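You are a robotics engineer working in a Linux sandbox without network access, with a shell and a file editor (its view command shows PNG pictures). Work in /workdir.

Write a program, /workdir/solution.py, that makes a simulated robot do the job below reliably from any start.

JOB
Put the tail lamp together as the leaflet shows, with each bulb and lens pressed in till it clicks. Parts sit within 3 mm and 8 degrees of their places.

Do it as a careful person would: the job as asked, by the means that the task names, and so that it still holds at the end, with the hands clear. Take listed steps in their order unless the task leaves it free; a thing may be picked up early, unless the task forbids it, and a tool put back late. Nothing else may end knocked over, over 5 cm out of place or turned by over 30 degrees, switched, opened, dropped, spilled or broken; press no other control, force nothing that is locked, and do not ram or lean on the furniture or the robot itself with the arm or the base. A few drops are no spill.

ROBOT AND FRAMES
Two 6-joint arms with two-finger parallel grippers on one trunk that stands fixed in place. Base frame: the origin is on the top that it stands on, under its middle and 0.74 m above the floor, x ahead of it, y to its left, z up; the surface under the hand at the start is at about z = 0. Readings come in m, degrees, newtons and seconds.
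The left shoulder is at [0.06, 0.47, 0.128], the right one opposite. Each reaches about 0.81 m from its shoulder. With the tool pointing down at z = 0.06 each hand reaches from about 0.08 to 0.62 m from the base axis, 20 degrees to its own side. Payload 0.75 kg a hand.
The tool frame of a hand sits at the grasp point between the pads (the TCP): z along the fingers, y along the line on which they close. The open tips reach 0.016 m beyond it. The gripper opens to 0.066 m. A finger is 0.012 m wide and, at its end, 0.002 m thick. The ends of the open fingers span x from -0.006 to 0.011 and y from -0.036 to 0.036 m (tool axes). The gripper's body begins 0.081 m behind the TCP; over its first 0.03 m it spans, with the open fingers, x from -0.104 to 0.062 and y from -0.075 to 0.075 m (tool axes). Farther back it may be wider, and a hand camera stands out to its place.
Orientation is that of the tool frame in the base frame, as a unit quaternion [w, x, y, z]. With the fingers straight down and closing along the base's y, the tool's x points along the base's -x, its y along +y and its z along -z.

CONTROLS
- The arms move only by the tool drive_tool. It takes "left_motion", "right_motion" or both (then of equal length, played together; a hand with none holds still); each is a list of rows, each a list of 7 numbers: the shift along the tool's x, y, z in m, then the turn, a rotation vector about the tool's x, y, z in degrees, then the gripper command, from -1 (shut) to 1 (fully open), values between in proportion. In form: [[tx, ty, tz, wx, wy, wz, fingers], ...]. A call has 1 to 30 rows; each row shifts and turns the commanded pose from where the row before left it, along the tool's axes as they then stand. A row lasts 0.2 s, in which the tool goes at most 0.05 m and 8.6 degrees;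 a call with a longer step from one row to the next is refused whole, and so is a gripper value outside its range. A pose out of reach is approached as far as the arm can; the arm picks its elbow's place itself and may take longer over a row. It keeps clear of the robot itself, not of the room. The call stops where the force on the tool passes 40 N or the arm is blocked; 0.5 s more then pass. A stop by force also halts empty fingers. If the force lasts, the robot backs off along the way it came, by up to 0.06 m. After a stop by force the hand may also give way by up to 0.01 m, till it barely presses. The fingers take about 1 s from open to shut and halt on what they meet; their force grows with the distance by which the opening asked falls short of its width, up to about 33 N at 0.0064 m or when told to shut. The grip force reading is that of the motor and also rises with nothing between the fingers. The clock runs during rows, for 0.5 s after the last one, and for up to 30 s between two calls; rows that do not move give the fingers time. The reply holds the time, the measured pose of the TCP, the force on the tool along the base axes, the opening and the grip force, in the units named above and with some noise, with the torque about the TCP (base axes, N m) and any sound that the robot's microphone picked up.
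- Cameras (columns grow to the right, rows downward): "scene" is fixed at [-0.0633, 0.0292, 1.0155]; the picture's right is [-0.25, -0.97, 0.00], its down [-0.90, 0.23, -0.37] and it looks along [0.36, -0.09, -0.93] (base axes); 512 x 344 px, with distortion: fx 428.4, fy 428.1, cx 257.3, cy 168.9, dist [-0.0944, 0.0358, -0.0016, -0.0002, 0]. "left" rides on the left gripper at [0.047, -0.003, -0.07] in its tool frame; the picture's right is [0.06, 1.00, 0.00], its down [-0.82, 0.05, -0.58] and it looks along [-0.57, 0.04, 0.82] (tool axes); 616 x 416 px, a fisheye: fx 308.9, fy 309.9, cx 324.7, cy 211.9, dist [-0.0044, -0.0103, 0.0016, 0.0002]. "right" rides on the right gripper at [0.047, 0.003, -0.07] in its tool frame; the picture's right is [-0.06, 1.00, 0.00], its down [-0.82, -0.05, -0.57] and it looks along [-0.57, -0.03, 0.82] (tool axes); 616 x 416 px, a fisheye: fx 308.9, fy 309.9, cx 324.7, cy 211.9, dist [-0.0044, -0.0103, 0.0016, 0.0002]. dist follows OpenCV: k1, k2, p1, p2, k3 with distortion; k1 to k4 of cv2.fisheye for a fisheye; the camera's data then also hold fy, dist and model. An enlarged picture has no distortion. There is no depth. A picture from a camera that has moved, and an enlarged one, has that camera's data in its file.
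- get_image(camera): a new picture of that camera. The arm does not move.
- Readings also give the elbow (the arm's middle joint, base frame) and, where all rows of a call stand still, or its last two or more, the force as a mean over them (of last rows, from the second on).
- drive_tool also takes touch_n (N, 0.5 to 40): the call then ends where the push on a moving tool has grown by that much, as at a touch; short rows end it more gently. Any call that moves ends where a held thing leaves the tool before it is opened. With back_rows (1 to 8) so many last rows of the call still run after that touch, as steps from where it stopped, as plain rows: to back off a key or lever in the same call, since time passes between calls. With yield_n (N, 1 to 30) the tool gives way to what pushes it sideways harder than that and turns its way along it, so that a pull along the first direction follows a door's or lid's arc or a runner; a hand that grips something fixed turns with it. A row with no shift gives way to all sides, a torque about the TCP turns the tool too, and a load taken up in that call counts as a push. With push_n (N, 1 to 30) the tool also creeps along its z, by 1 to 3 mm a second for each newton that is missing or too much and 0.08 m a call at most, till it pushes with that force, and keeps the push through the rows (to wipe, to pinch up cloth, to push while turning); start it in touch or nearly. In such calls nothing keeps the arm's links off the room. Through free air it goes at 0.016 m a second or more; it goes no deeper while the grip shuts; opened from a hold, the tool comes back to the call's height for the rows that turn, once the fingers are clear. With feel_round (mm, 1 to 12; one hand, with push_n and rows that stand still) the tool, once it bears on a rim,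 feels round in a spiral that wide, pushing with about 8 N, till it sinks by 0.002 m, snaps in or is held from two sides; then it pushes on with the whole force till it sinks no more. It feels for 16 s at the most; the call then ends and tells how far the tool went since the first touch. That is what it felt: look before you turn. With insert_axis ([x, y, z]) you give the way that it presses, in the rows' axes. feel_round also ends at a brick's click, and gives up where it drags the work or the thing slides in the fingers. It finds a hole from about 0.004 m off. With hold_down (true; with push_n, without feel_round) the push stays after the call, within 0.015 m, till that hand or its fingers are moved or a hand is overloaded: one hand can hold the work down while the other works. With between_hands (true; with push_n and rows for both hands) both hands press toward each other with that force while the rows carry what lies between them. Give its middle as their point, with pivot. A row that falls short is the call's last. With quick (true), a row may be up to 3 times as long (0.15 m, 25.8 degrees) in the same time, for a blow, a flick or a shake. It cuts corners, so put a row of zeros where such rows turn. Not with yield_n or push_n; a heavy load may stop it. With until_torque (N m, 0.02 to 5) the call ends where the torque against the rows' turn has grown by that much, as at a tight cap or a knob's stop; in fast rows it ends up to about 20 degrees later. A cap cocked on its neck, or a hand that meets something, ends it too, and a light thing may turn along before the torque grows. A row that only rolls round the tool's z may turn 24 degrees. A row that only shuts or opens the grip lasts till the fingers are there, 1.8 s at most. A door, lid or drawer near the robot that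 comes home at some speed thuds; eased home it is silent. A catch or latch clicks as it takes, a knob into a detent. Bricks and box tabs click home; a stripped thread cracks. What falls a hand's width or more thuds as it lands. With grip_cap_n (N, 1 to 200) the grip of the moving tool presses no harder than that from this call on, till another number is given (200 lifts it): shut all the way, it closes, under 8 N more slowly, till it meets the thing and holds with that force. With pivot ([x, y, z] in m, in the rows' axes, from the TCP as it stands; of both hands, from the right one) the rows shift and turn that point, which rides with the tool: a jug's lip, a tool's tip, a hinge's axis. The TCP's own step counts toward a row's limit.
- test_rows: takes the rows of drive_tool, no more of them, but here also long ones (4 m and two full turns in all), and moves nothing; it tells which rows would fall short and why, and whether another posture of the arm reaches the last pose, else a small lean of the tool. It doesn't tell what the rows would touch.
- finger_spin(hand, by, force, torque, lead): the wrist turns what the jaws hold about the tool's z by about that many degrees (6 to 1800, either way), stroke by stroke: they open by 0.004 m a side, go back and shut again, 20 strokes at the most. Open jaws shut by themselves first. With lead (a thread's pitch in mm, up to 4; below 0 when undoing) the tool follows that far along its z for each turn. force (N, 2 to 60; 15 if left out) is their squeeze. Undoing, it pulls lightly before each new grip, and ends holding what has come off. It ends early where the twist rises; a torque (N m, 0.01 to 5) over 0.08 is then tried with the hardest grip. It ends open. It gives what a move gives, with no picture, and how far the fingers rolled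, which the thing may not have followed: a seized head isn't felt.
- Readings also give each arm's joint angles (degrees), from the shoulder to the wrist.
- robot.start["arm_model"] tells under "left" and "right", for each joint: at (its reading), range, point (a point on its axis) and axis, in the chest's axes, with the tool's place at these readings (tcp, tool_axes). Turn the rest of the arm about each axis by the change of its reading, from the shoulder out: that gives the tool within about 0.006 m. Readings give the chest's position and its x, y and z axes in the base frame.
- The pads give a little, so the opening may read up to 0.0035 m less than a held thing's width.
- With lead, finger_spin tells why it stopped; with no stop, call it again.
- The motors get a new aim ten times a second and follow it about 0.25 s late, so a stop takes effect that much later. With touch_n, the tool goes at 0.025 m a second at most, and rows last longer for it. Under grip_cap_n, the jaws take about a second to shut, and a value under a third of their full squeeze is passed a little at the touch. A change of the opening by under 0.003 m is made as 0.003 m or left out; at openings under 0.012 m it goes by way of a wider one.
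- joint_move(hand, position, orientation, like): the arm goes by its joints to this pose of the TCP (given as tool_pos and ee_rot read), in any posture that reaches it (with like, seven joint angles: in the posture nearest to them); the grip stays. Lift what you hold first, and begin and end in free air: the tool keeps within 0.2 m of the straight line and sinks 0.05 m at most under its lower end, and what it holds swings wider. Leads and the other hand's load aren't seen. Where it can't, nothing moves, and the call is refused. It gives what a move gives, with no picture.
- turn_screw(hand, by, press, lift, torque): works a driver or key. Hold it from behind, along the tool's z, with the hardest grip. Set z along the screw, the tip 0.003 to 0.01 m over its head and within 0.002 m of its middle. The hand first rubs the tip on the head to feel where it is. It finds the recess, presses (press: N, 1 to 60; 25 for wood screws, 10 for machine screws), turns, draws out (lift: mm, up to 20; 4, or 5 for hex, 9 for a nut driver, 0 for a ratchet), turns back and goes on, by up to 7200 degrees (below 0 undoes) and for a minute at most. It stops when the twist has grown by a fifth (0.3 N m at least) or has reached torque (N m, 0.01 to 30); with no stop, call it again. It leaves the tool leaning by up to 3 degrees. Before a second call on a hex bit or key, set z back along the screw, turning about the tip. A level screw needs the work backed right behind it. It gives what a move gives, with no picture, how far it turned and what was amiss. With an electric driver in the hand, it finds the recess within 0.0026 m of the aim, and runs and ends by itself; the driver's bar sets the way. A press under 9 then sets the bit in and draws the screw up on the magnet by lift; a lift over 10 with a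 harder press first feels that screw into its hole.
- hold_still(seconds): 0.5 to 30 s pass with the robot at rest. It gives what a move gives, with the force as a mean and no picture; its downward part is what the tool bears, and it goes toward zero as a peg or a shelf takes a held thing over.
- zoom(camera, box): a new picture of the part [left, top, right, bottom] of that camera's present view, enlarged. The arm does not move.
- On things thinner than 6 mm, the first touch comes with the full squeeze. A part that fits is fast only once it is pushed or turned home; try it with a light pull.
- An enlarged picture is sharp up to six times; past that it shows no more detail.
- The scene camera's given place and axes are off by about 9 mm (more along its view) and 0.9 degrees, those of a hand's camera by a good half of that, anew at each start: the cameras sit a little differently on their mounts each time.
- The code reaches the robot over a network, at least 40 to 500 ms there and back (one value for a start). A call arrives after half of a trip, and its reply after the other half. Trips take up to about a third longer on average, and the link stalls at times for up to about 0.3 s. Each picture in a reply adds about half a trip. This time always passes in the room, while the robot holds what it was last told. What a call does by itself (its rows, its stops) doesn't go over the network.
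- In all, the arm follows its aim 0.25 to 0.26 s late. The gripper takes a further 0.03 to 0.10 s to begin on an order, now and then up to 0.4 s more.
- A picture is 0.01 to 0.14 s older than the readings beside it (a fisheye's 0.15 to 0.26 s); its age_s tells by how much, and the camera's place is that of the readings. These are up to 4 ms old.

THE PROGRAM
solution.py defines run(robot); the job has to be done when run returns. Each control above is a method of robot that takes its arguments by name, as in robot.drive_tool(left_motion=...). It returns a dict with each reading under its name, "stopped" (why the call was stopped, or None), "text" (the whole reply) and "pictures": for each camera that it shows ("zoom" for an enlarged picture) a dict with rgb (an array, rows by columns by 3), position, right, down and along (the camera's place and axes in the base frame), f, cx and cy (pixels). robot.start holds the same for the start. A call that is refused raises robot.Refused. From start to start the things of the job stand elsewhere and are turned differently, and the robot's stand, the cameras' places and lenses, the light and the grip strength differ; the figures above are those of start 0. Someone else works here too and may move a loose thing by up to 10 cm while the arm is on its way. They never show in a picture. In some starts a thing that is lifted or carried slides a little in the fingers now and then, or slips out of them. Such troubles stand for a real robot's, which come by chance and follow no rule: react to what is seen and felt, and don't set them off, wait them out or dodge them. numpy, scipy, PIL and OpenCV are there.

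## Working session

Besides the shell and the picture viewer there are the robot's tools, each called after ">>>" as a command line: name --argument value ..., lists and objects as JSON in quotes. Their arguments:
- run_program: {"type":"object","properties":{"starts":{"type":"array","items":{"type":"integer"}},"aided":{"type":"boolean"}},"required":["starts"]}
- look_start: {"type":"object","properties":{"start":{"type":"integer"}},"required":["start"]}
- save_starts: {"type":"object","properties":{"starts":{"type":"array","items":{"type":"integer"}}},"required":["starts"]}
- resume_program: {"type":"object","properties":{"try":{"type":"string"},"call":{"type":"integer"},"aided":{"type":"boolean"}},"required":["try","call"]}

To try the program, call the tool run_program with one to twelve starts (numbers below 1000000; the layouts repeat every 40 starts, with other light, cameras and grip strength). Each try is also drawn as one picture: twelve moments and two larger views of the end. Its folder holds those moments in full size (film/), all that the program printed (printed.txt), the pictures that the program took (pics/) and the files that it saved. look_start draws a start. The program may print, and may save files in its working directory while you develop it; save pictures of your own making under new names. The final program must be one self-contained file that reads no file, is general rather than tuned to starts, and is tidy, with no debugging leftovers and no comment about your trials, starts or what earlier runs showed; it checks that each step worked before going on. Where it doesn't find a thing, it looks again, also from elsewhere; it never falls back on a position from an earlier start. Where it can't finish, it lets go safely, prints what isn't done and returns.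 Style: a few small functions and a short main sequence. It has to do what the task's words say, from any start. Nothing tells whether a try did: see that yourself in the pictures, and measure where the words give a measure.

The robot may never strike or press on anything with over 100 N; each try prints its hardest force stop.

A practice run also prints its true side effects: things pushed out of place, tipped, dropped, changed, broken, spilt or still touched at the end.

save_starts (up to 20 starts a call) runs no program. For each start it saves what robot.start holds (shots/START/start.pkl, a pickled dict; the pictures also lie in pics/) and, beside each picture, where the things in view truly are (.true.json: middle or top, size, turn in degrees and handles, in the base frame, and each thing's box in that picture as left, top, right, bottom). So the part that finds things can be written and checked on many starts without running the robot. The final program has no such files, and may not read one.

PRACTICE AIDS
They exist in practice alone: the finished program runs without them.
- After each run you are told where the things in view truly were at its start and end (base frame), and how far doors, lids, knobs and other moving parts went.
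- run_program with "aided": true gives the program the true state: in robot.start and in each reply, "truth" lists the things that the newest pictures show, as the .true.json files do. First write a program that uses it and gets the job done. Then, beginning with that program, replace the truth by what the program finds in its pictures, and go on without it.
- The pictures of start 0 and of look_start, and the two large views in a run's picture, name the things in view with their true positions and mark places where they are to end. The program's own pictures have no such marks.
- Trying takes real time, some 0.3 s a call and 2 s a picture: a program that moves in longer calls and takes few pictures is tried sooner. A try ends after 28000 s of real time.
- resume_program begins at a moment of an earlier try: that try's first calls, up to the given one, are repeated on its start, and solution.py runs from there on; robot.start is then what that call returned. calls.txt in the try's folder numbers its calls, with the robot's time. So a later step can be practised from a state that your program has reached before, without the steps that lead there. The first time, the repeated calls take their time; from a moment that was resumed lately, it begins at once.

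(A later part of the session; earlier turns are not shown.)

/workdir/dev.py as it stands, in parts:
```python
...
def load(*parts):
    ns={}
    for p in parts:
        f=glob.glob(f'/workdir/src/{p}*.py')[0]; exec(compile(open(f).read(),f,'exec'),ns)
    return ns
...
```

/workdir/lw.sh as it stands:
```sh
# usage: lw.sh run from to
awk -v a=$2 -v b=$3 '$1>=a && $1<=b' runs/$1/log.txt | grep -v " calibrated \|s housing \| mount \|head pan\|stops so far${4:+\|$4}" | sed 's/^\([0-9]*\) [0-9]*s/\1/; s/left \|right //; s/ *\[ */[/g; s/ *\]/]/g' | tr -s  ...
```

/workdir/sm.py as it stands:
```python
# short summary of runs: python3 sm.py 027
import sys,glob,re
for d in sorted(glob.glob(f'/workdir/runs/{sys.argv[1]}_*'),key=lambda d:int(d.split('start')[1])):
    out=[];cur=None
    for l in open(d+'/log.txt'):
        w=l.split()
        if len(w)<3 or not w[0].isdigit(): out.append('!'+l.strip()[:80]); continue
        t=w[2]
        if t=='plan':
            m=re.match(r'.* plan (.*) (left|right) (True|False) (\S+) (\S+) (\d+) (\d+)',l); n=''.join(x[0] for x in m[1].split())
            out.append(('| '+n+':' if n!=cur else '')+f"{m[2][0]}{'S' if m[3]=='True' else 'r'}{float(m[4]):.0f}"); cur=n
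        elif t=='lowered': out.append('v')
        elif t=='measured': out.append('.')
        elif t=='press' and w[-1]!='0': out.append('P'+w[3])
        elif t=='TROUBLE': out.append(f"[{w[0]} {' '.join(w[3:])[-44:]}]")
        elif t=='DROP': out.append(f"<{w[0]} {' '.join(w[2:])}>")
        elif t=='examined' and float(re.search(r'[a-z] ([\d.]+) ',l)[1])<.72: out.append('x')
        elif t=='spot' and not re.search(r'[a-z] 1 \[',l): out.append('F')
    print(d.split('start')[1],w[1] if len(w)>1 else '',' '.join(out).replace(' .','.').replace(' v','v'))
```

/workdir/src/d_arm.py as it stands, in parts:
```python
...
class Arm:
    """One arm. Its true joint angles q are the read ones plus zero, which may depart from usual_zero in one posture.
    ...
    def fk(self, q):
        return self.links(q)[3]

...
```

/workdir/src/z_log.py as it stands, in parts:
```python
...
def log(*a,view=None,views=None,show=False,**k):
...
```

>>> run_program --starts '[11,12,18,29,7,8,13,15,16,17,19,20]' --aided true

```text
start 11: the program ran to its end; ended at 1121 s after 465 calls; force stops 0; side effects: none; picture: runs/036_start11/film.png
truly, at the start (base frame, m): lamp reflector middle [0.436, 0.283, 0.013], turned 154.0 degrees; stop bulb middle [0.093, 0.219, 0.013], turned -45.0 degrees; amber bulb middle [0.413, 0.012, 0.008], turned 170.0 degrees; amber bulb middle [0.305, 0.267, 0.008], turned 97.0 degrees; stop lens middle [0.367, -0.207, 0.023], turned 126.0 degrees; indicator lens middle [0.099, -0.148, 0.02], turned 1.0 degrees; indicator lens middle [0.184, -0.273, 0.02], turned 158.0 degrees; leaflet middle [0.571, 0.012, 0.133], turned -92.0 degrees
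truly, at the end (base frame, m): lamp reflector middle [0.315, 0.03, 0.033], turned 90.0 degrees; stop bulb middle [0.315, 0.03, 0.043], turned -90.0 degrees; amber bulb middle [0.315, -0.058, 0.039], turned -89.0 degrees; amber bulb middle [0.315, 0.118, 0.039], turned 90.0 degrees; stop lens middle [0.315, 0.03, 0.049], turned -90.0 degrees; indicator lens middle [0.315, 0.118, 0.046], turned -90.0 degrees; indicator lens middle [0.315, -0.058, 0.046], turned 90.0 degrees

start 12: the program ran to its end; ended at 1264 s after 501 calls; force stops 0; side effects: none; picture: runs/036_start12/film.png
truly, at the start (base frame, m): lamp reflector middle [0.026, 0.178, 0.013], turned -54.0 degrees; stop bulb middle [0.424, 0.056, 0.013], turned -41.0 degrees; amber bulb middle [0.405, -0.114, 0.008], turned 23.0 degrees; stop lens middle [0.332, -0.296, 0.023], turned 24.0 degrees; indicator lens middle [0.128, -0.15, 0.02], turned -59.0 degrees; indicator lens middle [0.299, -0.186, 0.02], turned 19.0 degrees; leaflet middle [0.574, 0.03, 0.133], turned -90.0 degrees
truly, at the end (base frame, m): lamp reflector middle [0.315, 0.03, 0.033], turned 90.0 degrees; stop bulb middle [0.315, 0.03, 0.043], turned 91.0 degrees; amber bulb middle [0.315, -0.058, 0.039], turned 90.0 degrees; stop lens middle [0.315, 0.03, 0.049], turned 90.0 degrees; indicator lens middle [0.315, 0.118, 0.046], turned -90.0 degrees; indicator lens middle [0.315, -0.058, 0.046], turned 90.0 degrees

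start 18: the program ran to its end; ended at 1243 s after 521 calls; force stops 0; side effects: none; picture: runs/036_start18/film.png
truly, at the start (base frame, m): lamp reflector middle [0.061, 0.117, 0.013], turned -20.0 degrees; stop bulb middle [0.327, 0.265, 0.013], turned -54.0 degrees; amber bulb middle [0.39, 0.229, 0.008], turned -157.0 degrees; amber bulb middle [0.229, 0.007, 0.008], turned 46.0 degrees; stop lens middle [0.222, -0.181, 0.023], turned 30.0 degrees; indicator lens middle [0.329, -0.364, 0.02], turned -135.0 degrees; indicator lens middle [0.189, -0.311, 0.02], turned -56.0 degrees; leaflet middle [0.573, 0.045, 0.133], turned -89.0 degrees
truly, at the end (base frame, m): stop bulb middle [0.315, 0.03, 0.043], turned 90.0 degrees; amber bulb middle [0.315, 0.118, 0.039], turned 90.0 degrees; amber bulb middle [0.315, -0.058, 0.039], turned -89.0 degrees; stop lens middle [0.315, 0.03, 0.049], turned 90.0 degrees; indicator lens middle [0.315, -0.058, 0.046], turned 90.0 degrees; indicator lens middle [0.315, 0.118, 0.046], turned -90.0 degrees

start 29: the program ran to its end; ended at 1357 s after 587 calls; force stops 0; side effects: none; picture: runs/036_start29/film.png
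truly, at the start (base frame, m): lamp reflector middle [0.301, 0.288, 0.013], turned -161.0 degrees; stop bulb middle [0.098, 0.292, 0.013], turned -162.0 degrees; amber bulb middle [0.057, 0.222, 0.008], turned 168.0 degrees; amber bulb middle [0.388, -0.068, 0.008], turned -90.0 degrees; stop lens middle [0.319, -0.234, 0.023], turned 172.0 degrees; indicator lens middle [0.162, -0.34, 0.02], turned -84.0 degrees; indicator lens middle [0.196, -0.26, 0.02], turned 91.0 degrees; leaflet middle [0.527, -0.031, 0.133], turned -90.0 degrees
truly, at the end (base frame, m): lamp reflector middle [0.265, -0.02, 0.033], turned 90.0 degrees; stop bulb middle [0.265, -0.02, 0.043], turned -91.0 degrees; amber bulb middle [0.265, -0.108, 0.039], turned 91.0 degrees; stop lens middle [0.265, -0.02, 0.049], turned 90.0 degrees; indicator lens middle [0.265, -0.108, 0.046], turned 90.0 degrees; indicator lens middle [0.265, 0.068, 0.046], turned 90.0 degrees

start 7: the program ran to its end; ended at 1328 s after 538 calls; force stops 0; side effects: none; picture: runs/036_start7/film.png
truly, at the start (base frame, m): lamp reflector middle [0.38, 0.308, 0.013], turned -46.0 degrees; stop bulb middle [0.124, -0.101, 0.013], turned -167.0 degrees; amber bulb middle [0.212, 0.381, 0.008], turned -23.0 degrees; amber bulb middle [0.085, -0.004, 0.008], turned 50.0 degrees; stop lens middle [0.242, -0.254, 0.023], turned 59.0 degrees; indicator lens middle [0.24, -0.448, 0.02], turned 87.0 degrees; indicator lens middle [0.006, -0.173, 0.02], turned -63.0 degrees; leaflet middle [0.507, -0.04, 0.133], turned -87.0 degrees
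truly, at the end (base frame, m): lamp reflector middle [0.265, -0.02, 0.033], turned -90.0 degrees; amber bulb middle [0.265, 0.068, 0.039], turned 90.0 degrees; stop lens middle [0.265, -0.02, 0.049], turned 90.0 degrees; indicator lens middle [0.265, -0.108, 0.046], turned 90.0 degrees; indicator lens middle [0.265, 0.068, 0.046], turned 90.0 degrees

start 8: the program ran to its end; ended at 1172 s after 481 calls; force stops 0; side effects: none; picture: runs/036_start8/film.png
truly, at the start (base frame, m): lamp reflector middle [0.238, 0.452, 0.013], turned 158.0 degrees; stop bulb middle [0.337, 0.262, 0.013], turned 104.0 degrees; amber bulb middle [0.358, 0.19, 0.008], turned 148.0 degrees; amber bulb middle [0.494, 0.222, 0.008], turned -22.0 degrees; stop lens middle [0.12, -0.119, 0.023], turned -139.0 degrees; indicator lens middle [0.091, -0.264, 0.02], turned 75.0 degrees; indicator lens middle [0.278, -0.3, 0.02], turned 142.0 degrees; leaflet middle [0.54, -0.05, 0.133], turned -102.0 degrees
truly, at the end (base frame, m): lamp reflector middle [0.315, 0.029, 0.033], turned 90.0 degrees; stop bulb middle [0.315, 0.03, 0.043], turned 90.0 degrees; amber bulb middle [0.315, -0.058, 0.039], turned -90.0 degrees; amber bulb middle [0.315, 0.118, 0.039], turned 90.0 degrees; stop lens middle [0.315, 0.03, 0.049], turned 90.0 degrees; indicator lens middle [0.315, 0.118, 0.046], turned -90.0 degrees; indicator lens middle [0.315, -0.058, 0.046], turned 90.0 degrees

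start 13: the program ran to its end; ended at 1135 s after 470 calls; force stops 0; side effects: none; picture: runs/036_start13/film.png
truly, at the start (base frame, m): lamp reflector middle [0.31, 0.312, 0.013], turned 107.0 degrees; stop bulb middle [0.112, 0.274, 0.013], turned 83.0 degrees; amber bulb middle [0.316, 0.221, 0.008], turned -66.0 degrees; amber bulb middle [0.254, 0.037, 0.01], turned -117.0 degrees; stop lens middle [0.131, -0.049, 0.023], turned -138.0 degrees; indicator lens middle [0.406, 0.039, 0.02], turned 116.0 degrees; indicator lens middle [0.18, -0.299, 0.02], turned -125.0 degrees; leaflet middle [0.569, -0.004, 0.133], turned -87.0 degrees
truly, at the end (base frame, m): lamp reflector middle [0.316, 0.03, 0.033], turned 90.0 degrees; stop bulb middle [0.315, 0.03, 0.043], turned 90.0 degrees; amber bulb middle [0.315, 0.118, 0.039], turned 90.0 degrees; amber bulb middle [0.315, -0.058, 0.039], turned 90.0 degrees; stop lens middle [0.315, 0.03, 0.049], turned -90.0 degrees; indicator lens middle [0.315, 0.118, 0.046], turned 90.0 degrees; indicator lens middle [0.315, -0.058, 0.046], turned 90.0 degrees

start 15: the program ran to its end; ended at 1541 s after 612 calls; force stops 0; side effects: none; picture: runs/036_start15/film.png
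truly, at the start (base frame, m): lamp reflector middle [0.319, 0.164, 0.013], turned -113.0 degrees; stop bulb middle [0.089, -0.012, 0.013], turned -50.0 degrees; amber bulb middle [0.147, -0.006, 0.008], turned 108.0 degrees; amber bulb middle [0.201, 0.381, 0.008], turned 35.0 degrees; stop lens middle [0.32, -0.137, 0.023], turned 99.0 degrees; indicator lens middle [0.189, -0.367, 0.02], turned 50.0 degrees; indicator lens middle [0.065, -0.143, 0.02], turned -61.0 degrees; leaflet middle [0.474, -0.07, 0.133], turned -90.0 degrees
truly, at the end (base frame, m): lamp reflector middle [0.215, -0.07, 0.033], turned 90.0 degrees; amber bulb middle [0.215, -0.158, 0.039], turned 89.0 degrees; amber bulb middle [0.215, 0.018, 0.039], turned -90.0 degrees; stop lens middle [0.215, -0.07, 0.049], turned 90.0 degrees; indicator lens middle [0.215, -0.158, 0.046], turned 90.0 degrees; indicator lens middle [0.215, 0.018, 0.046], turned -90.0 degrees; leaflet middle [0.474, -0.07, 0.133], turned -90.0 degrees

start 16: the program ran to its end; ended at 1151 s after 456 calls; force stops 0; side effects: none; picture: runs/036_start16/film.png
truly, at the start (base frame, m): lamp reflector middle [0.374, 0.242, 0.013], turned 17.0 degrees; stop bulb middle [0.413, -0.01, 0.013], turned 82.0 degrees; amber bulb middle [0.328, 0.33, 0.008], turned -13.0 degrees; amber bulb middle [0.125, 0.279, 0.008], turned -86.0 degrees; stop lens middle [0.411, -0.295, 0.023], turned 93.0 degrees; indicator lens middle [0.263, -0.22, 0.02], turned 83.0 degrees; indicator lens middle [0.17, -0.313, 0.02], turned -108.0 degrees; leaflet middle [0.564, 0.014, 0.133], turned -92.0 degrees
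truly, at the end (base frame, m): lamp reflector middle [0.315, 0.029, 0.033], turned -91.0 degrees; stop bulb middle [0.315, 0.03, 0.043], turned -90.0 degrees; amber bulb middle [0.315, 0.118, 0.039], turned 90.0 degrees; amber bulb middle [0.315, -0.058, 0.039], turned -90.0 degrees; stop lens middle [0.315, 0.03, 0.049], turned -90.0 degrees; indicator lens middle [0.315, 0.118, 0.046], turned -90.0 degrees; indicator lens middle [0.315, -0.058, 0.046], turned 90.0 degrees

start 17: the program ran to its end; ended at 1181 s after 455 calls; force stops 0; side effects: none; picture: runs/036_start17/film.png
truly, at the start (base frame, m): lamp reflector middle [0.008, 0.128, 0.013], turned -21.0 degrees; stop bulb middle [0.15, 0.052, 0.014], turned 122.0 degrees; amber bulb middle [0.315, 0.293, 0.008], turned 55.0 degrees; amber bulb middle [0.16, 0.229, 0.011], turned -76.0 degrees; stop lens middle [0.312, -0.061, 0.023], turned -109.0 degrees; indicator lens middle [0.096, -0.3, 0.02], turned 48.0 degrees; indicator lens middle [0.397, -0.271, 0.02], turned -98.0 degrees; leaflet middle [0.476, 0.001, 0.133], turned -91.0 degrees
truly, at the end (base frame, m): stop bulb middle [0.215, 0.03, 0.043], turned 90.0 degrees; amber bulb middle [0.215, 0.118, 0.039], turned 90.0 degrees; amber bulb middle [0.215, -0.058, 0.039], turned 90.0 degrees; stop lens middle [0.215, 0.03, 0.049], turned -90.0 degrees; indicator lens middle [0.215, -0.058, 0.046], turned 90.0 degrees; indicator lens middle [0.215, 0.118, 0.046], turned -90.0 degrees

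start 19: the program ran to its end; ended at 1268 s after 484 calls; force stops 0; side effects: none; picture: runs/036_start19/film.png
truly, at the start (base frame, m): lamp reflector middle [0.422, 0.256, 0.013], turned 164.0 degrees; stop bulb middle [0.32, 0.147, 0.013], turned -11.0 degrees; amber bulb middle [0.113, 0.066, 0.008], turned -34.0 degrees; amber bulb middle [0.207, 0.232, 0.008], turned 107.0 degrees; stop lens middle [0.272, -0.349, 0.023], turned -149.0 degrees; indicator lens middle [0.138, -0.234, 0.02], turned -128.0 degrees; indicator lens middle [0.26, -0.242, 0.02], turned 17.0 degrees; leaflet middle [0.474, -0.02, 0.133], turned -90.0 degrees
truly, at the end (base frame, m): lamp reflector middle [0.215, -0.02, 0.033], turned 90.0 degrees; stop bulb middle [0.215, -0.02, 0.043], turned 90.0 degrees; amber bulb middle [0.215, 0.068, 0.039], turned 90.0 degrees; stop lens middle [0.215, -0.02, 0.049], turned -90.0 degrees; indicator lens middle [0.215, 0.068, 0.046], turned -90.0 degrees; indicator lens middle [0.215, -0.108, 0.046], turned 90.0 degrees

start 20: the program ran to its end; ended at 1311 s after 505 calls; force stops 0; side effects: none; picture: runs/036_start20/film.png
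truly, at the start (base frame, m): lamp reflector middle [0.33, 0.226, 0.013], turned 157.0 degrees; stop bulb middle [0.397, 0.335, 0.013], turned -76.0 degrees; amber bulb middle [0.355, 0.133, 0.018], turned 101.0 degrees; amber bulb middle [0.388, 0.069, 0.008], turned -47.0 degrees; stop lens middle [0.255, -0.348, 0.023], turned -77.0 degrees; indicator lens middle [0.215, -0.107, 0.02], turned 72.0 degrees; indicator lens middle [0.409, -0.034, 0.02], turned 29.0 degrees; leaflet middle [0.574, -0.031, 0.133], turned -89.0 degrees
truly, at the end (base frame, m): lamp reflector middle [0.315, 0.03, 0.033], turned 90.0 degrees; stop bulb middle [0.315, 0.03, 0.043], turned 90.0 degrees; amber bulb middle [0.315, 0.118, 0.039], turned 90.0 degrees; amber bulb middle [0.315, -0.058, 0.039], turned -90.0 degrees; stop lens middle [0.315, 0.03, 0.049], turned 90.0 degrees; indicator lens middle [0.315, -0.058, 0.046], turned 90.0 degrees; indicator lens middle [0.315, 0.118, 0.046], turned 90.0 degrees
```

```bash
cd /workdir; python3 sm.py 036 | cut -c1-380; cat runs/036_*/printed.txt | sort | uniq -c | head
```

```text
7 1321s | r:lS2....v. | sb:rr32 rS17...v. P16 | lab:lr30 lS18...v. P16 | rab:lr167 lS18......v. P12 | sl:rS0...v. P24 | lil:rr25 rS1...v. P24 | ril:rS2...v. P20
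8 1165s x x x x | r:lS4....v. | sb:lS20...v. P16 | lab:lS27...v. P16 | rab:lr37 rS21....v. P16 | sl:rS5...v. P24 | lil:rr8 lS1...v. P24 | ril:rS0...v. P20
11 1113s x | r:lS2...v. | sb:lr38 lS20...v. P16 | lab:lS17...v. P16 | rab:lr29 rS28...v. P16 | sl:rS1...v. P24 | lil:rS6....v. P24 | ril:rS0...v. P24
12 1257s | r:lr20 lS2...v. | sb:lS25....v. P16 | lab:lr30 lS23...v. P16 | rab:rr28 [274 ulb the right amber bulb is not where it was] rr36 rS23....v. P16 | sl:rS1...v. P24 | lil:rS6...v. P24 | ril:rS0...v. P24
13 1128s | r:lS2....v. | sb:lr32 lS20...v. P16 | lab:lS24...v. P16 | rab:rr41 rS23.....v. P16 | sl:lS1...v. P24 | lil:lS5...v. P24 | ril:rS0...v. P24
15 1534s | r:lS8...v. | sb:rr53 rS31...v. P16 | lab:lr43 lr29 rS19....v. P16 | rab:lr50 lS22...v...v....v. [390 mber bulb the right amber bulb did not go in] rS21...v. P16 | sl:rS0...v. P24 | lil:rS24......v. P24 | ril:rS2...v. P20
16 1144s | r:lS2....v. | sb:rS21...v. P16 | lab:lS25...v. P20 | rab:lr31 rS25...v. P20 | sl:rS0....v. P24 | lil:rS5...v. P24 | ril:rS1...v. P20
17 1174s | r:lr32 lS2....v. | sb:lr26 lS16...v. P16 | lab:lS18...v. P16 | rab:lS25...v. P16 | sl:rS0...v. P24 | lil:rS3....v. P24 | ril:rS1...v. P20
18 1236s | r:lS10....v. | sb:lS23...v. P16 | lab:lS28 [178 bulb the left amber bulb is not where it was] lr30 lr30 lS19...v. P24 | rab:lr34 rS19...v. P16 | sl:rS1.....v. P24 | lil:rS7.....v. P24 | ril:rS0...v. P20
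19 1261s | r:lS5...v. | sb:lS22......v. P20 | lab:lS21...v. P16 | rab:rr40 rS17....v. P16 | sl:rS0...v. P24 | lil:rS0......v. P24 | ril:rS0....v. P24
20 1304s | r:lS2...v. | sb:lS19....v. P16 | lab:lr37 lS29...v. P16 | rab:lr34 rS25...v. P16 | sl:rS1...v. P24 | lil:rr3 lS0...v. P20 | ril:rS0...v. P24
29 1351s x x | r:lS2...v. | sb:lS28 [157 stop bulb a pose was out of reach] lr66 rS17....v..v..v. P20 | lab:lS17....v. P4 | rab:lS28...v. [341 ee how the right amber bulb sits in the hand] rr30 lS21....v. P16 | sl:rS0...v. P28 | lil:rS1......v. P20 | ril:rS3...v. P24
```

```bash
cd /workdir; W=190 sh lw.sh 036_start29 150 160 | cut -c1-250; echo; W=190 sh lw.sh 036_start29 270 345 | grep -v "trued\|spot" | cut -c1-190
```

```text
150 examined stop bulb 0.82 0[38.9 336. 13.5][0.6 -0.8 0.] TRUE[32. 335. 13.] 75.0 90[-0.005, 0.031]
150 plan stop bulb True 27.64 26 55 35[267.6 -21.5 25.]
153 pregrasp stop bulb 0.86 0.8[-0.1 0. 1. -0.4 -0.2 -0.1]
157 told drive_tool["hand out of reach, approached as far as the arm can: row 4 (row 4: the arm would meet the robot's body; short by 0.004 m and 0.0 degrees)"]
157 TROUBLE stop bulb a pose was out of reach

273 gripped amber bulb 13.8 20.1[-0.3 -0.1 -0.2 -0.2 0.2 0.2]
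279 knocked 0.88 0.91
279 measured amber bulb 0.88[-0. 0.1 0.2 0. -0. -0.][0.9 88.1 71.1 -0.6 0.3 -0.1] TRUE[267. 68. 90.] 89.0 0[0.07, 0.109]
282 knocked 0.81 0.84
282 measured amber bulb 0.81[0.1 0.2 -0. 0. -0. -3.][0.2 89.8 51.3 0.3 0.4 -2.9] TRUE[266. 69. 70.] 89.0 1[0.051, 0.089]
288 knocked 0.85 0.86
288 measured amber bulb 0.85[-0. -0.1 0. 0. -0. 1.5][-1.2 87.4 36. -0.2 0.2 1.3] TRUE[264. 67. 54.] 92.0 0[0.035, 0.074]
292 knocked 0.86 0.86
292 measured amber bulb 0.86[0.1 -0.1 -0. 0. -0. -0.][0.4 87.7 35. -0.1 0.2 0.1] TRUE[265. 68. 53.] 91.0 1[0.034, 0.072]
293 lowered[2.8, -1.6, -0.7][0.4 -0.2 -1.5]
295 knocked 0.82 0.84
295 measured amber bulb 0.82[-0.2 0.1 0. 0. -0. -0.][0.2 88.1 21.8 0. -0.2 -0.3] TRUE[265. 68. 40.] 90.0 1[0.021, 0.059]
300 in place amber bulb 0.92[2.2 0.8 -0.6 1. -1.1 -0.3] TRUE[265. 68. 40.] 90.0 0[0.021, 0.059]
304 told drive_tool['heard: snap']
304 press 4[-2.2, 3.4, 3.3][0.4 -0.8 0.1] 1
314 examined amber bulb 0.96 0[389.3 -71.3 7.9][-0. 1. 0.] TRUE[388. -68. 8.] -90.0 90[0.0, 0.015]
314 plan amber bulb left True 27.72 15 35 55[266.3 -109.6 23.5]
319 pregrasp amber bulb 0.94 0.94[-0.4 -0.2 0.2 -0. -0.1 0.2]
324 gripped amber bulb 13.8 17.5[0.2 -0. -0.9 0.1 0.2 -0.2]
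330 knocked 0.87 0.88
330 measured amber bulb 0.87[-0.1 -0.1 0.6 0. 0. 0.][0.6 -89.1 73.3 -0.5 -0.2 0.3] TRUE[266. -109. 92.] 89.0 0[0.073, 0.111]
334 knocked 0.85 0.88
334 measured amber bulb 0.85[-0. -0.2 -0.1 0. 0. 1.5][0.8 -87.4 52.6 -0. -0.2 1.5] TRUE[264. -108. 72.] 89.0 1[0.053, 0.091]
338 knocked 0.84 0.85
338 measured amber bulb 0.84[-0.1 -0. 0.1 0. 0. -1.5][-0.2 -88.5 36.4 -0.1 0. -1.2] TRUE[265. -108. 54.] 88.0 1[0.035, 0.073]
339 lowered[-1.8, 3.1, 0.7][-0.1 0.1 -1.7]
341 knocked 0.46 0.47
341 measured amber bulb 0.46[0.2 0.3 -0.1 0. 0. 0.][0.1 -87.7 21.7 0. -0.5 -0.3] TRUE[265. -108. 40.] 89.0 0[0.021, 0.059]
341 TROUBLE amber bulb could not see how the right amber bulb sits in the hand
```

```bash
cd /workdir; W=190 sh lw.sh 036_start15 330 392 | grep -v "trued\|spot" | cut -c1-190
```

```text
331 examined amber bulb 0.94 0[217.6 139.1 8.1][0.7 0.7 0.] TRUE[228. 140. 8.] -36.0 90[-0.003, 0.018]
331 plan amber bulb left True 22.08 15 39 50[205.8 -158.5 23.5]
334 pregrasp amber bulb 0.95 0.93[-0.1 -0.9 0.6 -0. -0.2 -0.6]
338 gripped amber bulb 13.9 18.3[0.1 0.8 -0.6 -0.1 0.1 0.1]
344 knocked 0.88 0.88
344 measured amber bulb 0.88[0. -0.1 -0. 0. -0. -1.5][-0.6 -88.6 72. 0.1 -0.3 -2.4] TRUE[214. -159. 90.] 88.0 1[0.071, 0.11]
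349 knocked 0.87 0.89
349 measured amber bulb 0.87[-0.1 0. 0.1 0. -0. 1.5][0.8 -88.6 53.5 -0.4 -0.3 1.6] TRUE[216. -159. 72.] 91.0 1[0.053, 0.091]
354 knocked 0.83 0.85
354 measured amber bulb 0.83[-0.1 -0.2 -0.1 0. -0. -1.5][0.5 -88.7 35.9 -0.3 -0. -1.8] TRUE[216. -159. 54.] 89.0 1[0.035, 0.073]
355 lowered[6.4, -10.7, 8.0][3. -0.5 7.9]
357 knocked 0.81 0.86
357 measured amber bulb 0.81[0.1 -0. -0.1 0. -0. -12.][2.8 -88.6 31.5 -0.5 -1. -12.2] TRUE[217. -158. 50.] 91.0 2[0.031, 0.069]
364 knocked 0.78 0.84
364 measured amber bulb 0.78[-0.5 -0.1 0.2 0. 0. 13.5][-0.5 -88.1 36.1 -0.2 -0. 16.6] TRUE[215. -158. 55.] 106.0 1[0.035, 0.074]
370 knocked 0.82 0.86
370 measured amber bulb 0.82[0.3 -0.2 -0.1 0. -0. -0.][0.5 -88.6 35.6 0.2 -0. 3.] TRUE[216. -159. 54.] 92.0 1[0.035, 0.073]
371 lowered[5.3, -9.1, 7.2][2.1 -1. 8.]
373 knocked 0.84 0.87
373 measured amber bulb 0.84[0.2 0.1 -0.1 -0. -0. 1.5][2.5 -88.9 31.4 -0.7 -1. 4.] TRUE[217. -159. 50.] 92.0 2[0.031, 0.069]
379 knocked 0.76 0.8
379 measured amber bulb 0.76[-0.2 -0.5 1.3 0. -0. -3.][-1. -88.6 36.4 0.1 -0. -6.1] TRUE[214. -158. 55.] 84.0 1[0.036, 0.074]
383 knocked 0.81 0.88
383 measured amber bulb 0.81[0.1 0.3 -1.3 0. -0. 1.5][0.8 -87.5 32.9 0.2 0. -1.3] TRUE[216. -157. 51.] 88.0 1[0.032, 0.071]
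386 knocked 0.79 0.86
386 measured amber bulb 0.79[-0. -0.1 0.2 0. -0. -1.5][0.1 -87.8 34.6 0.3 0. -4.2] TRUE[215. -158. 53.] 86.0 1[0.034, 0.072]
387 lowered[-7.2, 13.7, 4.4][1.8 1.1 8.]
389 knocked 0.8 0.85
389 measured amber bulb 0.8[0.1 0.2 -0.2 0. -0. -0.][1.8 -86.8 31.4 -0.3 -1.4 -3.4] TRUE[216. -157. 50.] 87.0 2[0.031, 0.069]
390 TROUBLE amber bulb the right amber bulb did not go in
```

```bash
cd /workdir; cat > t88.py <<'E'
from mlib import *
np.set_printoptions(precision=2,suppress=True,linewidth=200)
f=open(f'runs/{sys.argv[1]}/log.pkl','rb'); L=[]
while True:
    try: L.append(pickle.load(f))
    except EOFError: break
for e in L:
    c=int(e['line'].split()[0])
    if e['tag'][0]=='moved' and int(sys.argv[2])<=c<=int(sys.argv[3]):
        a=Arm.__new__(Arm); a.side=1 if e['tag'][1]=='left' else -1
        print(c,e['tag'][1:],'goal',e['goal'],'err',e['read']-e['goal'],'drag',e['drag']+np.zeros(6),'tip',((a.fk(e['read'])-a.fk(e['goal']))@(0,0,16,1))[:3].round(1))
E
python3 t88.py 036_start15 345 390 | cut -c1-220
```

```text
345 ('left', 0) goal [ 64.43  53.35  45.19  48.47  66.51 -85.03] err [-0.01  0.6  -0.42 -0.29  0.43  0.08] drag [-1.  1.  1.  1. -1. -1.] tip [-0.1  0.9 -5. ]
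346 ('left', 0) goal [ 64.43  53.35  45.19  48.47  66.51 -85.03] err [ 0.06 -0.26 -0.26 -0.14  0.3   0.26] drag [-1.  1.  1.  1. -1. -1.] tip [-0.7 -0.1  4. ]
347 ('left', 0) goal [ 64.43  53.35  45.19  48.47  66.51 -85.03] err [ 0.02 -0.11 -0.03 -0.03 -0.22 -0.03] drag [-1.  1.  1.  1. -1. -1.] tip [ 0.5 -0.8  1.4]
350 ('left', 0) goal [ 64.34  55.83  43.57  48.76  67.31 -86.66] err [-0.05 -0.53  0.33  0.3  -0.3  -0.14] drag [-1.  1.  1.  1. -1. -1.] tip [ 0.5 -0.7  4.7]
351 ('left', 0) goal [ 64.34  55.83  43.57  48.76  67.31 -86.66] err [-0.08  0.06 -0.02 -0.18 -0.08 -0.1 ] drag [-1.  1.  1.  1. -1. -1.] tip [ 1.4  0.2 -0.9]
352 ('left', 0) goal [ 64.34  55.83  43.57  48.76  67.31 -86.66] err [-0.05 -0.02 -0.05  0.09  0.02 -0.32] drag [-1.  1.  1.  1. -1. -1.] tip [ 0.5 -0.1  0.8]
355 ('left', 2) goal [ 64.49  55.    47.62  49.56  63.87 -88.2 ] err [-0.09 -0.84 -0.24 -0.64  0.14 -0.04] drag [ 1. -1.  1.  1. -1. -1.] tip [ 2.6 -0.4  9.2]
358 ('left', 0) goal [ 64.4   53.92  47.08  48.75  64.35 -87.79] err [-0.01  0.28 -0.09  0.17 -0.14 -0.06] drag [-1. -1. -1. -1.  1.  1.] tip [ 0.1 -0.5 -2.1]
359 ('left', 0) goal [ 66.51  44.5   65.3   51.68  46.5  -83.29] err [ 0.14  0.35  0.07  0.33 -0.03 -0.15] drag [-1.  1.  1.  1. -1. -1.] tip [-2.2 -0.2 -3.7]
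360 ('left', 0) goal [ 66.51  44.5   65.3   51.68  46.5  -83.29] err [-0.1  -0.35 -0.1  -0.38  0.09  0.01] drag [-1.  1.  1.  1. -1. -1.] tip [1.6 0.2 3.8]
361 ('left', 0) goal [ 66.51  44.5   65.3   51.68  46.5  -83.29] err [-0.12 -0.11 -0.07 -0.34  0.16  0.47] drag [-1.  1.  1.  1. -1. -1.] tip [1.5 0.7 1. ]
362 ('left', 0) goal [ 66.51  44.5   65.3   51.68  46.5  -83.29] err [ 0.02 -0.01  0.01  0.23 -0.1  -0.14] drag [-1.  1.  1.  1. -1. -1.] tip [-0.3 -0.5  0.5]
365 ('left', 0) goal [ 64.6   53.19  48.68  49.22  63.17 -86.48] err [-0.04  0.34  0.09  0.33 -0.25 -0.11] drag [-1.  1.  1.  1. -1. -1.] tip [ 0.2 -0.3 -3.4]
366 ('left', 0) goal [ 64.6   53.19  48.68  49.22  63.17 -86.48] err [ 0.12  0.1   0.14 -0.02 -0.18 -0.04] drag [-1.  1.  1.  1. -1. -1.] tip [-1.1 -0.2 -2. ]
367 ('left', 0) goal [ 64.6   53.19  48.68  49.22  63.17 -86.48] err [-0.11 -0.01 -0.09  0.07  0.36 -0.27] drag [-1.  1.  1.  1. -1. -1.] tip [0.2 0.8 0.7]
368 ('left', 0) goal [ 64.6   53.19  48.68  49.22  63.17 -86.48] err [-0.02  0.15 -0.4  -0.19  0.23  0.27] drag [-1.  1.  1.  1. -1. -1.] tip [ 0.4 -0.2  0.2]
371 ('left', 2) goal [ 64.58  53.95  49.75  49.9   62.1  -88.14] err [ 0.01 -0.72 -0.5  -0.73  0.27 -0.01] drag [-0.39  1.    1.    1.   -1.   -1.  ] tip [ 1.6 -0.8  9.2]
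374 ('left', 0) goal [ 64.59  52.98  48.97  48.99  62.71 -87.69] err [-0.04  0.25 -0.53 -0.07  0.43  0.11] drag [ 0.11 -1.   -1.   -1.    1.    1.  ] tip [ 0.2 -0.1  0.2]
375 ('left', 0) goal [ 64.03  60.46  34.46  47.98  73.71 -86.11] err [ 0.04  0.   -1.22 -0.01  0.65  0.57] drag [-1.  1.  1.  1. -1. -1.] tip [-0.4 -1.3  7.1]
376 ('left', 0) goal [ 64.03  60.46  34.46  47.98  73.71 -86.11] err [-0.04 -0.04  0.27 -0.08 -0.08 -0.24] drag [-1.  1.  1.  1. -1. -1.] tip [ 0.4  0.6 -1.4]
377 ('left', 0) goal [ 64.03  60.46  34.46  47.98  73.71 -86.11] err [ 0.04  0.21 -0.32 -0.08  0.22  0.12] drag [-1.  1.  1.  1. -1. -1.] tip [-0.5  0.  -0.7]
380 ('left', 0) goal [ 64.15  57.05  41.49  48.59  69.06 -86.99] err [ 0.06  0.71  0.09  0.17 -0.43 -0.28] drag [-1.  1.  1.  1. -1. -1.] tip [-0.5 -0.4 -7.9]
381 ('left', 0) goal [ 64.15  57.05  41.49  48.59  69.06 -86.99] err [-0.02 -0.03  0.12 -0.07 -0.12  0.14] drag [-1.  1.  1.  1. -1. -1.] tip [ 0.6  0.1 -0.5]
384 ('left', 0) goal [ 64.08  58.54  38.2   48.31  71.34 -86.59] err [ 0.04 -0.1   0.34 -0.12 -0.23  0.13] drag [-1.  1.  1.  1. -1. -1.] tip [-0.   0.2 -1.2]
387 ('left', 2) goal [ 64.2   57.69  42.46  49.04  67.97 -88.35] err [ 0.05 -1.3   0.4  -1.04  0.12 -0.17] drag [ 1. -1.  1.  1. -1. -1.] tip [1.3 1.2 9.3]
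390 ('left', 0) goal [ 64.25  56.17  42.51  47.86  68.45 -88.07] err [ 0.02 -0.04 -0.02 -0.09  0.28  0.06] drag [ 0.77 -1.    0.82 -1.    1.    1.  ] tip [-0.7  0.7  0.2]
```

```bash
cd /workdir; cat t68.py; python3 t68.py 036_start29:341:measured
```

```text
from mlib import *
# close-ups of entries: run:call:tag ...
ims=[]
for a in sys.argv[1:]:
    run,call,tag=a.split(':')
    for e in entries(run):
        if e['line'].split()[0]==call and e['tag'][0].startswith(tag):
            part=[p for p in PARTS if p.name==e['tag'][1]][0]
            for v in views_of(e): ims.append(closeup(v,part.shape,e['pose'],450,int(os.environ.get('M',20)))); cv2.putText(ims[-1],a[9:],(5,20),0,.6,(255,255,255),2)
while len(ims)%4: ims.append(0*ims[0])
cv2.imwrite('v/a.png',np.vstack([np.hstack(ims[i:i+4]) for i in range(0,len(ims),4)]))
```

View /workdir/v/a.png

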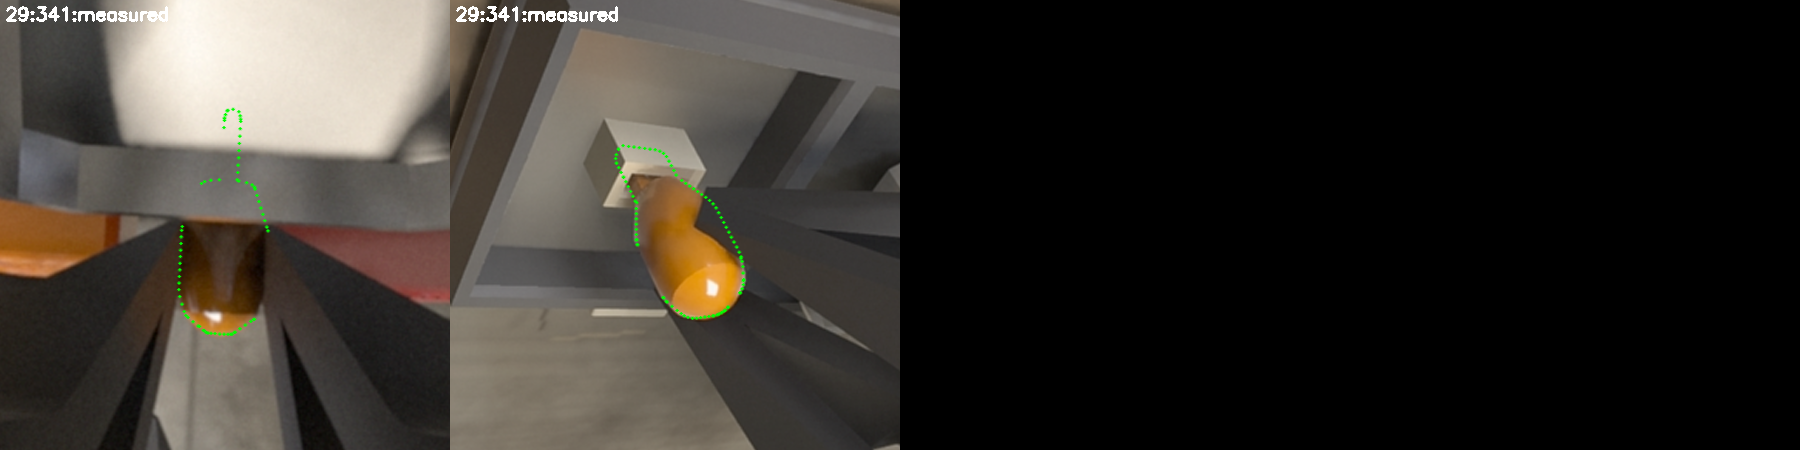

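>>> run_program --starts '[1022,1023,1024,1025,1028,1030,1031,1032,1033,1036,1037,1039]' --aided true

```text
start 1022: the program ran to its end; ended at 1321 s after 504 calls; force stops 0; side effects: none; picture: runs/037_start1022/film.png
truly, at the start (base frame, m): lamp reflector middle [0.297, 0.212, 0.013], turned -66.0 degrees; stop bulb middle [0.291, 0.108, 0.013], turned -136.0 degrees; amber bulb middle [0.204, 0.336, 0.008], turned -155.0 degrees; amber bulb middle [0.308, -0.019, 0.008], turned -148.0 degrees; stop lens middle [0.012, -0.199, 0.023], turned 26.0 degrees; indicator lens middle [0.294, -0.466, 0.02], turned -57.0 degrees; indicator lens middle [0.169, -0.294, 0.02], turned -85.0 degrees; leaflet middle [0.467, -0.086, 0.133], turned -94.0 degrees
truly, at the end (base frame, m): lamp reflector middle [0.215, -0.07, 0.033], turned -91.0 degrees; stop bulb middle [0.215, -0.07, 0.043], turned 90.0 degrees; amber bulb middle [0.215, 0.018, 0.039], turned 90.0 degrees; amber bulb middle [0.215, -0.158, 0.039], turned -90.0 degrees; stop lens middle [0.215, -0.07, 0.049], turned -90.0 degrees; indicator lens middle [0.215, -0.158, 0.046], turned 90.0 degrees; indicator lens middle [0.215, 0.018, 0.046], turned 90.0 degrees; leaflet middle [0.467, -0.086, 0.133], turned -94.0 degrees

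start 1023: the program ran to its end; ended at 1205 s after 512 calls; force stops 0; side effects: none; picture: runs/037_start1023/film.png
truly, at the start (base frame, m): lamp reflector middle [0.044, 0.124, 0.013], turned 160.0 degrees; stop bulb middle [0.245, 0.135, 0.013], turned 107.0 degrees; amber bulb middle [0.102, 0.323, 0.008], turned -44.0 degrees; amber bulb middle [0.182, 0.004, 0.007], turned 79.0 degrees; stop lens middle [0.379, -0.327, 0.023], turned 37.0 degrees; indicator lens middle [0.144, -0.111, 0.02], turned 106.0 degrees; indicator lens middle [0.207, -0.284, 0.02], turned 78.0 degrees; leaflet middle [0.495, 0.027, 0.133], turned -91.0 degrees
truly, at the end (base frame, m): stop bulb middle [0.265, -0.02, 0.043], turned -90.0 degrees; amber bulb middle [0.265, -0.108, 0.039], turned -90.0 degrees; stop lens middle [0.265, -0.02, 0.049], turned 90.0 degrees; indicator lens middle [0.265, 0.068, 0.046], turned 90.0 degrees; indicator lens middle [0.265, -0.108, 0.046], turned 90.0 degrees

start 1024: the program ran to its end; ended at 1073 s after 459 calls; force stops 0; side effects: none; picture: runs/037_start1024/film.png
truly, at the start (base frame, m): lamp reflector middle [0.42, 0.354, 0.013], turned 70.0 degrees; stop bulb middle [0.326, 0.234, 0.013], turned -16.0 degrees; amber bulb middle [0.432, 0.079, 0.008], turned 11.0 degrees; amber bulb middle [0.406, 0.133, 0.008], turned -96.0 degrees; stop lens middle [0.368, -0.289, 0.023], turned -143.0 degrees; indicator lens middle [0.421, -0.045, 0.02], turned 99.0 degrees; indicator lens middle [0.054, -0.228, 0.02], turned 130.0 degrees; leaflet middle [0.58, 0.03, 0.133], turned -90.0 degrees
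truly, at the end (base frame, m): lamp reflector middle [0.315, 0.03, 0.033], turned -91.0 degrees; stop bulb middle [0.315, 0.03, 0.043], turned 90.0 degrees; amber bulb middle [0.315, -0.058, 0.039], turned -89.0 degrees; amber bulb middle [0.315, 0.118, 0.039], turned 88.0 degrees; stop lens middle [0.315, 0.03, 0.049], turned -90.0 degrees; indicator lens middle [0.315, 0.118, 0.046], turned 90.0 degrees; indicator lens middle [0.315, -0.058, 0.046], turned 90.0 degrees

start 1025: the program ran to its end; ended at 1210 s after 537 calls; force stops 0; side effects: none; picture: runs/037_start1025/film.png
truly, at the start (base frame, m): lamp reflector middle [0.404, 0.254, 0.013], turned 43.0 degrees; stop bulb middle [0.389, 0.154, 0.013], turned -172.0 degrees; amber bulb middle [0.307, 0.346, 0.008], turned -136.0 degrees; amber bulb middle [0.361, 0.393, 0.008], turned 148.0 degrees; stop lens middle [0.064, -0.239, 0.023], turned -90.0 degrees; indicator lens middle [0.15, -0.103, 0.02], turned -6.0 degrees; indicator lens middle [0.303, -0.21, 0.02], turned -127.0 degrees; leaflet middle [0.55, -0.071, 0.133], turned -90.0 degrees
truly, at the end (base frame, m): lamp reflector middle [0.315, 0.03, 0.033], turned -91.0 degrees; stop bulb middle [0.315, 0.03, 0.043], turned 90.0 degrees; amber bulb middle [0.315, -0.058, 0.039], turned 89.0 degrees; amber bulb middle [0.315, 0.118, 0.039], turned 90.0 degrees; stop lens middle [0.315, 0.03, 0.049], turned -90.0 degrees; indicator lens middle [0.315, 0.118, 0.046], turned -90.0 degrees; indicator lens middle [0.315, -0.058, 0.046], turned -90.0 degrees

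start 1028: the program ran to its end; ended at 1222 s after 455 calls; force stops 0; side effects: none; picture: runs/037_start1028/film.png
truly, at the start (base frame, m): lamp reflector middle [0.333, 0.269, 0.013], turned -49.0 degrees; stop bulb middle [0.139, 0.232, 0.013], turned -120.0 degrees; amber bulb middle [0.427, 0.068, 0.008], turned 20.0 degrees; amber bulb middle [0.415, 0.196, 0.008], turned -71.0 degrees; stop lens middle [0.302, -0.198, 0.023], turned 85.0 degrees; indicator lens middle [0.189, -0.326, 0.02], turned 79.0 degrees; indicator lens middle [0.113, -0.011, 0.02], turned 42.0 degrees; leaflet middle [0.566, 0.057, 0.133], turned -88.0 degrees
truly, at the end (base frame, m): lamp reflector middle [0.314, 0.03, 0.033], turned -90.0 degrees; stop bulb middle [0.315, 0.03, 0.043], turned 90.0 degrees; amber bulb middle [0.315, -0.058, 0.039], turned 89.0 degrees; amber bulb middle [0.315, 0.118, 0.039], turned 90.0 degrees; stop lens middle [0.315, 0.03, 0.049], turned 90.0 degrees; indicator lens middle [0.315, -0.058, 0.046], turned 90.0 degrees; indicator lens middle [0.315, 0.118, 0.046], turned 90.0 degrees

start 1030: the program ran to its end; ended at 2599 s after 1072 calls; force stops 0; side effects: none; picture: runs/037_start1030/film.png
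truly, at the start (base frame, m): lamp reflector middle [0.318, 0.239, 0.013], turned -14.0 degrees; stop bulb middle [0.052, 0.285, 0.013], turned -102.0 degrees; amber bulb middle [0.157, 0.04, 0.008], turned 130.0 degrees; amber bulb middle [0.146, -0.099, 0.008], turned -134.0 degrees; stop lens middle [0.292, -0.275, 0.023], turned 56.0 degrees; indicator lens middle [-0.016, -0.246, 0.02], turned 173.0 degrees; indicator lens middle [0.034, -0.122, 0.02], turned 104.0 degrees; leaflet middle [0.503, -0.072, 0.133], turned -94.0 degrees
truly, at the end (base frame, m): lamp reflector middle [0.265, -0.019, 0.033], turned -90.0 degrees; stop bulb middle [0.265, -0.02, 0.043], turned 91.0 degrees; amber bulb middle [0.265, 0.068, 0.039], turned 90.0 degrees; amber bulb middle [0.265, -0.108, 0.039], turned -88.0 degrees; stop lens middle [0.382, -0.411, 0.029], turned 32.0 degrees; indicator lens middle [-0.016, -0.246, 0.02], turned 173.0 degrees; indicator lens middle [0.034, -0.122, 0.02], turned 104.0 degrees
Not done: stop lens, left indicator lens, right indicator lens (could not put the stop lens in).

start 1031: the program ran to its end; ended at 1556 s after 666 calls; force stops 0; side effects: none; picture: runs/037_start1031/film.png
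truly, at the start (base frame, m): lamp reflector middle [0.223, 0.177, 0.013], turned 138.0 degrees; stop bulb middle [0.315, 0.084, 0.013], turned 158.0 degrees; amber bulb middle [0.33, 0.007, 0.008], turned 50.0 degrees; amber bulb middle [0.041, 0.305, 0.008], turned 89.0 degrees; stop lens middle [0.322, -0.101, 0.023], turned 90.0 degrees; indicator lens middle [0.022, -0.152, 0.02], turned -176.0 degrees; indicator lens middle [0.31, -0.256, 0.02], turned 9.0 degrees; leaflet middle [0.474, -0.07, 0.133], turned -90.0 degrees
truly, at the end (base frame, m): lamp reflector middle [0.216, -0.07, 0.033], turned 90.0 degrees; stop bulb middle [0.215, -0.07, 0.043], turned 90.0 degrees; amber bulb middle [0.215, -0.158, 0.039], turned -90.0 degrees; amber bulb middle [0.215, 0.018, 0.039], turned 90.0 degrees; stop lens middle [0.215, -0.07, 0.049], turned 90.0 degrees; indicator lens middle [0.215, 0.018, 0.046], turned 90.0 degrees; indicator lens middle [0.215, -0.158, 0.046], turned 90.0 degrees; leaflet middle [0.474, -0.07, 0.133], turned -90.0 degrees

start 1032: the program ran to its end; ended at 1036 s after 454 calls; force stops 0; side effects: none; picture: runs/037_start1032/film.png
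truly, at the start (base frame, m): lamp reflector middle [0.273, 0.212, 0.013], turned -71.0 degrees; stop bulb middle [0.071, 0.185, 0.013], turned -45.0 degrees; amber bulb middle [0.074, 0.246, 0.008], turned 134.0 degrees; amber bulb middle [0.365, 0.26, 0.008], turned -154.0 degrees; stop lens middle [0.458, -0.352, 0.023], turned 19.0 degrees; indicator lens middle [0.243, -0.217, 0.02], turned 48.0 degrees; indicator lens middle [0.372, -0.155, 0.02], turned 77.0 degrees; leaflet middle [0.524, -0.041, 0.133], turned -91.0 degrees
truly, at the end (base frame, m): lamp reflector middle [0.265, -0.02, 0.033], turned -90.0 degrees; amber bulb middle [0.265, 0.068, 0.039], turned 93.0 degrees; stop lens middle [0.265, -0.02, 0.049], turned 90.0 degrees; indicator lens middle [0.265, -0.108, 0.046], turned 90.0 degrees; indicator lens middle [0.265, 0.068, 0.046], turned 90.0 degrees

start 1033: the program ran to its end; ended at 1127 s after 493 calls; force stops 0; side effects: none; picture: runs/037_start1033/film.png
truly, at the start (base frame, m): lamp reflector middle [0.364, 0.36, 0.013], turned 176.0 degrees; stop bulb middle [0.201, 0.043, 0.013], turned 60.0 degrees; amber bulb middle [0.381, 0.045, 0.007], turned 8.0 degrees; amber bulb middle [0.335, 0.284, 0.008], turned -53.0 degrees; stop lens middle [0.429, -0.3, 0.023], turned 131.0 degrees; indicator lens middle [0.174, -0.065, 0.02], turned -169.0 degrees; indicator lens middle [0.105, -0.198, 0.02], turned -114.0 degrees; leaflet middle [0.58, 0.143, 0.133], turned -90.0 degrees
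truly, at the end (base frame, m): lamp reflector middle [0.315, 0.03, 0.033], turned 90.0 degrees; stop bulb middle [0.315, 0.03, 0.043], turned 89.0 degrees; amber bulb middle [0.315, -0.058, 0.039], turned 92.0 degrees; amber bulb middle [0.315, 0.118, 0.039], turned 90.0 degrees; stop lens middle [0.315, 0.03, 0.049], turned -90.0 degrees; indicator lens middle [0.315, 0.118, 0.046], turned 90.0 degrees; indicator lens middle [0.315, -0.058, 0.046], turned -90.0 degrees; leaflet middle [0.58, 0.143, 0.133], turned -90.0 degrees

start 1036: the program ran to its end; ended at 1290 s after 573 calls; force stops 0; side effects: none; picture: runs/037_start1036/film.png
truly, at the start (base frame, m): lamp reflector middle [0.308, 0.212, 0.013], turned -1.0 degrees; stop bulb middle [0.165, 0.075, 0.013], turned -163.0 degrees; amber bulb middle [0.118, 0.28, 0.008], turned 147.0 degrees; amber bulb middle [0.231, 0.396, 0.008], turned -36.0 degrees; stop lens middle [0.414, -0.131, 0.023], turned -70.0 degrees; indicator lens middle [0.408, 0.02, 0.02], turned -7.0 degrees; indicator lens middle [0.161, -0.071, 0.02], turned -35.0 degrees; leaflet middle [0.574, 0.03, 0.133], turned -90.0 degrees
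truly, at the end (base frame, m): lamp reflector middle [0.315, 0.03, 0.033], turned -90.0 degrees; stop bulb middle [0.315, 0.03, 0.043], turned 90.0 degrees; amber bulb middle [0.315, -0.058, 0.039], turned 90.0 degrees; amber bulb middle [0.315, 0.118, 0.039], turned 91.0 degrees; stop lens middle [0.315, 0.03, 0.049], turned 90.0 degrees; indicator lens middle [0.315, 0.118, 0.046], turned -90.0 degrees; indicator lens middle [0.315, -0.058, 0.046], turned 90.0 degrees

start 1037: the program ran to its end; ended at 1046 s after 445 calls; force stops 0; side effects: none; picture: runs/037_start1037/film.png
truly, at the start (base frame, m): lamp reflector middle [0.336, 0.35, 0.013], turned 93.0 degrees; stop bulb middle [0.377, 0.252, 0.013], turned -68.0 degrees; amber bulb middle [0.415, 0.031, 0.007], turned -56.0 degrees; amber bulb middle [0.157, 0.322, 0.008], turned -21.0 degrees; stop lens middle [0.323, -0.307, 0.023], turned -134.0 degrees; indicator lens middle [0.405, -0.143, 0.02], turned 121.0 degrees; indicator lens middle [0.148, -0.139, 0.02], turned 144.0 degrees; leaflet middle [0.573, 0.08, 0.133], turned -92.0 degrees
truly, at the end (base frame, m): lamp reflector middle [0.315, 0.03, 0.033], turned 90.0 degrees; stop bulb middle [0.315, 0.03, 0.043], turned 89.0 degrees; amber bulb middle [0.315, -0.058, 0.039], turned -90.0 degrees; amber bulb middle [0.315, 0.118, 0.039], turned 90.0 degrees; stop lens middle [0.315, 0.03, 0.049], turned -90.0 degrees; indicator lens middle [0.315, -0.058, 0.046], turned 90.0 degrees; indicator lens middle [0.315, 0.118, 0.046], turned 90.0 degrees

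start 1039: the program ran to its end; ended at 1224 s after 551 calls; force stops 0; side effects: none; picture: runs/037_start1039/film.png
truly, at the start (base frame, m): lamp reflector middle [0.349, 0.221, 0.013], turned -31.0 degrees; stop bulb middle [0.372, 0.098, 0.013], turned -138.0 degrees; amber bulb middle [0.189, 0.149, 0.015], turned 47.0 degrees; amber bulb middle [0.081, 0.311, 0.008], turned 51.0 degrees; stop lens middle [0.34, -0.339, 0.023], turned 21.0 degrees; indicator lens middle [0.054, -0.116, 0.02], turned 89.0 degrees; indicator lens middle [0.222, -0.271, 0.02], turned 124.0 degrees; leaflet middle [0.518, -0.061, 0.133], turned -92.0 degrees
truly, at the end (base frame, m): lamp reflector middle [0.265, -0.02, 0.033], turned -92.0 degrees; stop bulb middle [0.265, -0.02, 0.043], turned 91.0 degrees; amber bulb middle [0.265, -0.108, 0.039], turned 90.0 degrees; stop lens middle [0.265, -0.02, 0.049], turned 90.0 degrees; indicator lens middle [0.265, 0.068, 0.046], turned 90.0 degrees; indicator lens middle [0.265, -0.108, 0.046], turned 90.0 degrees
```

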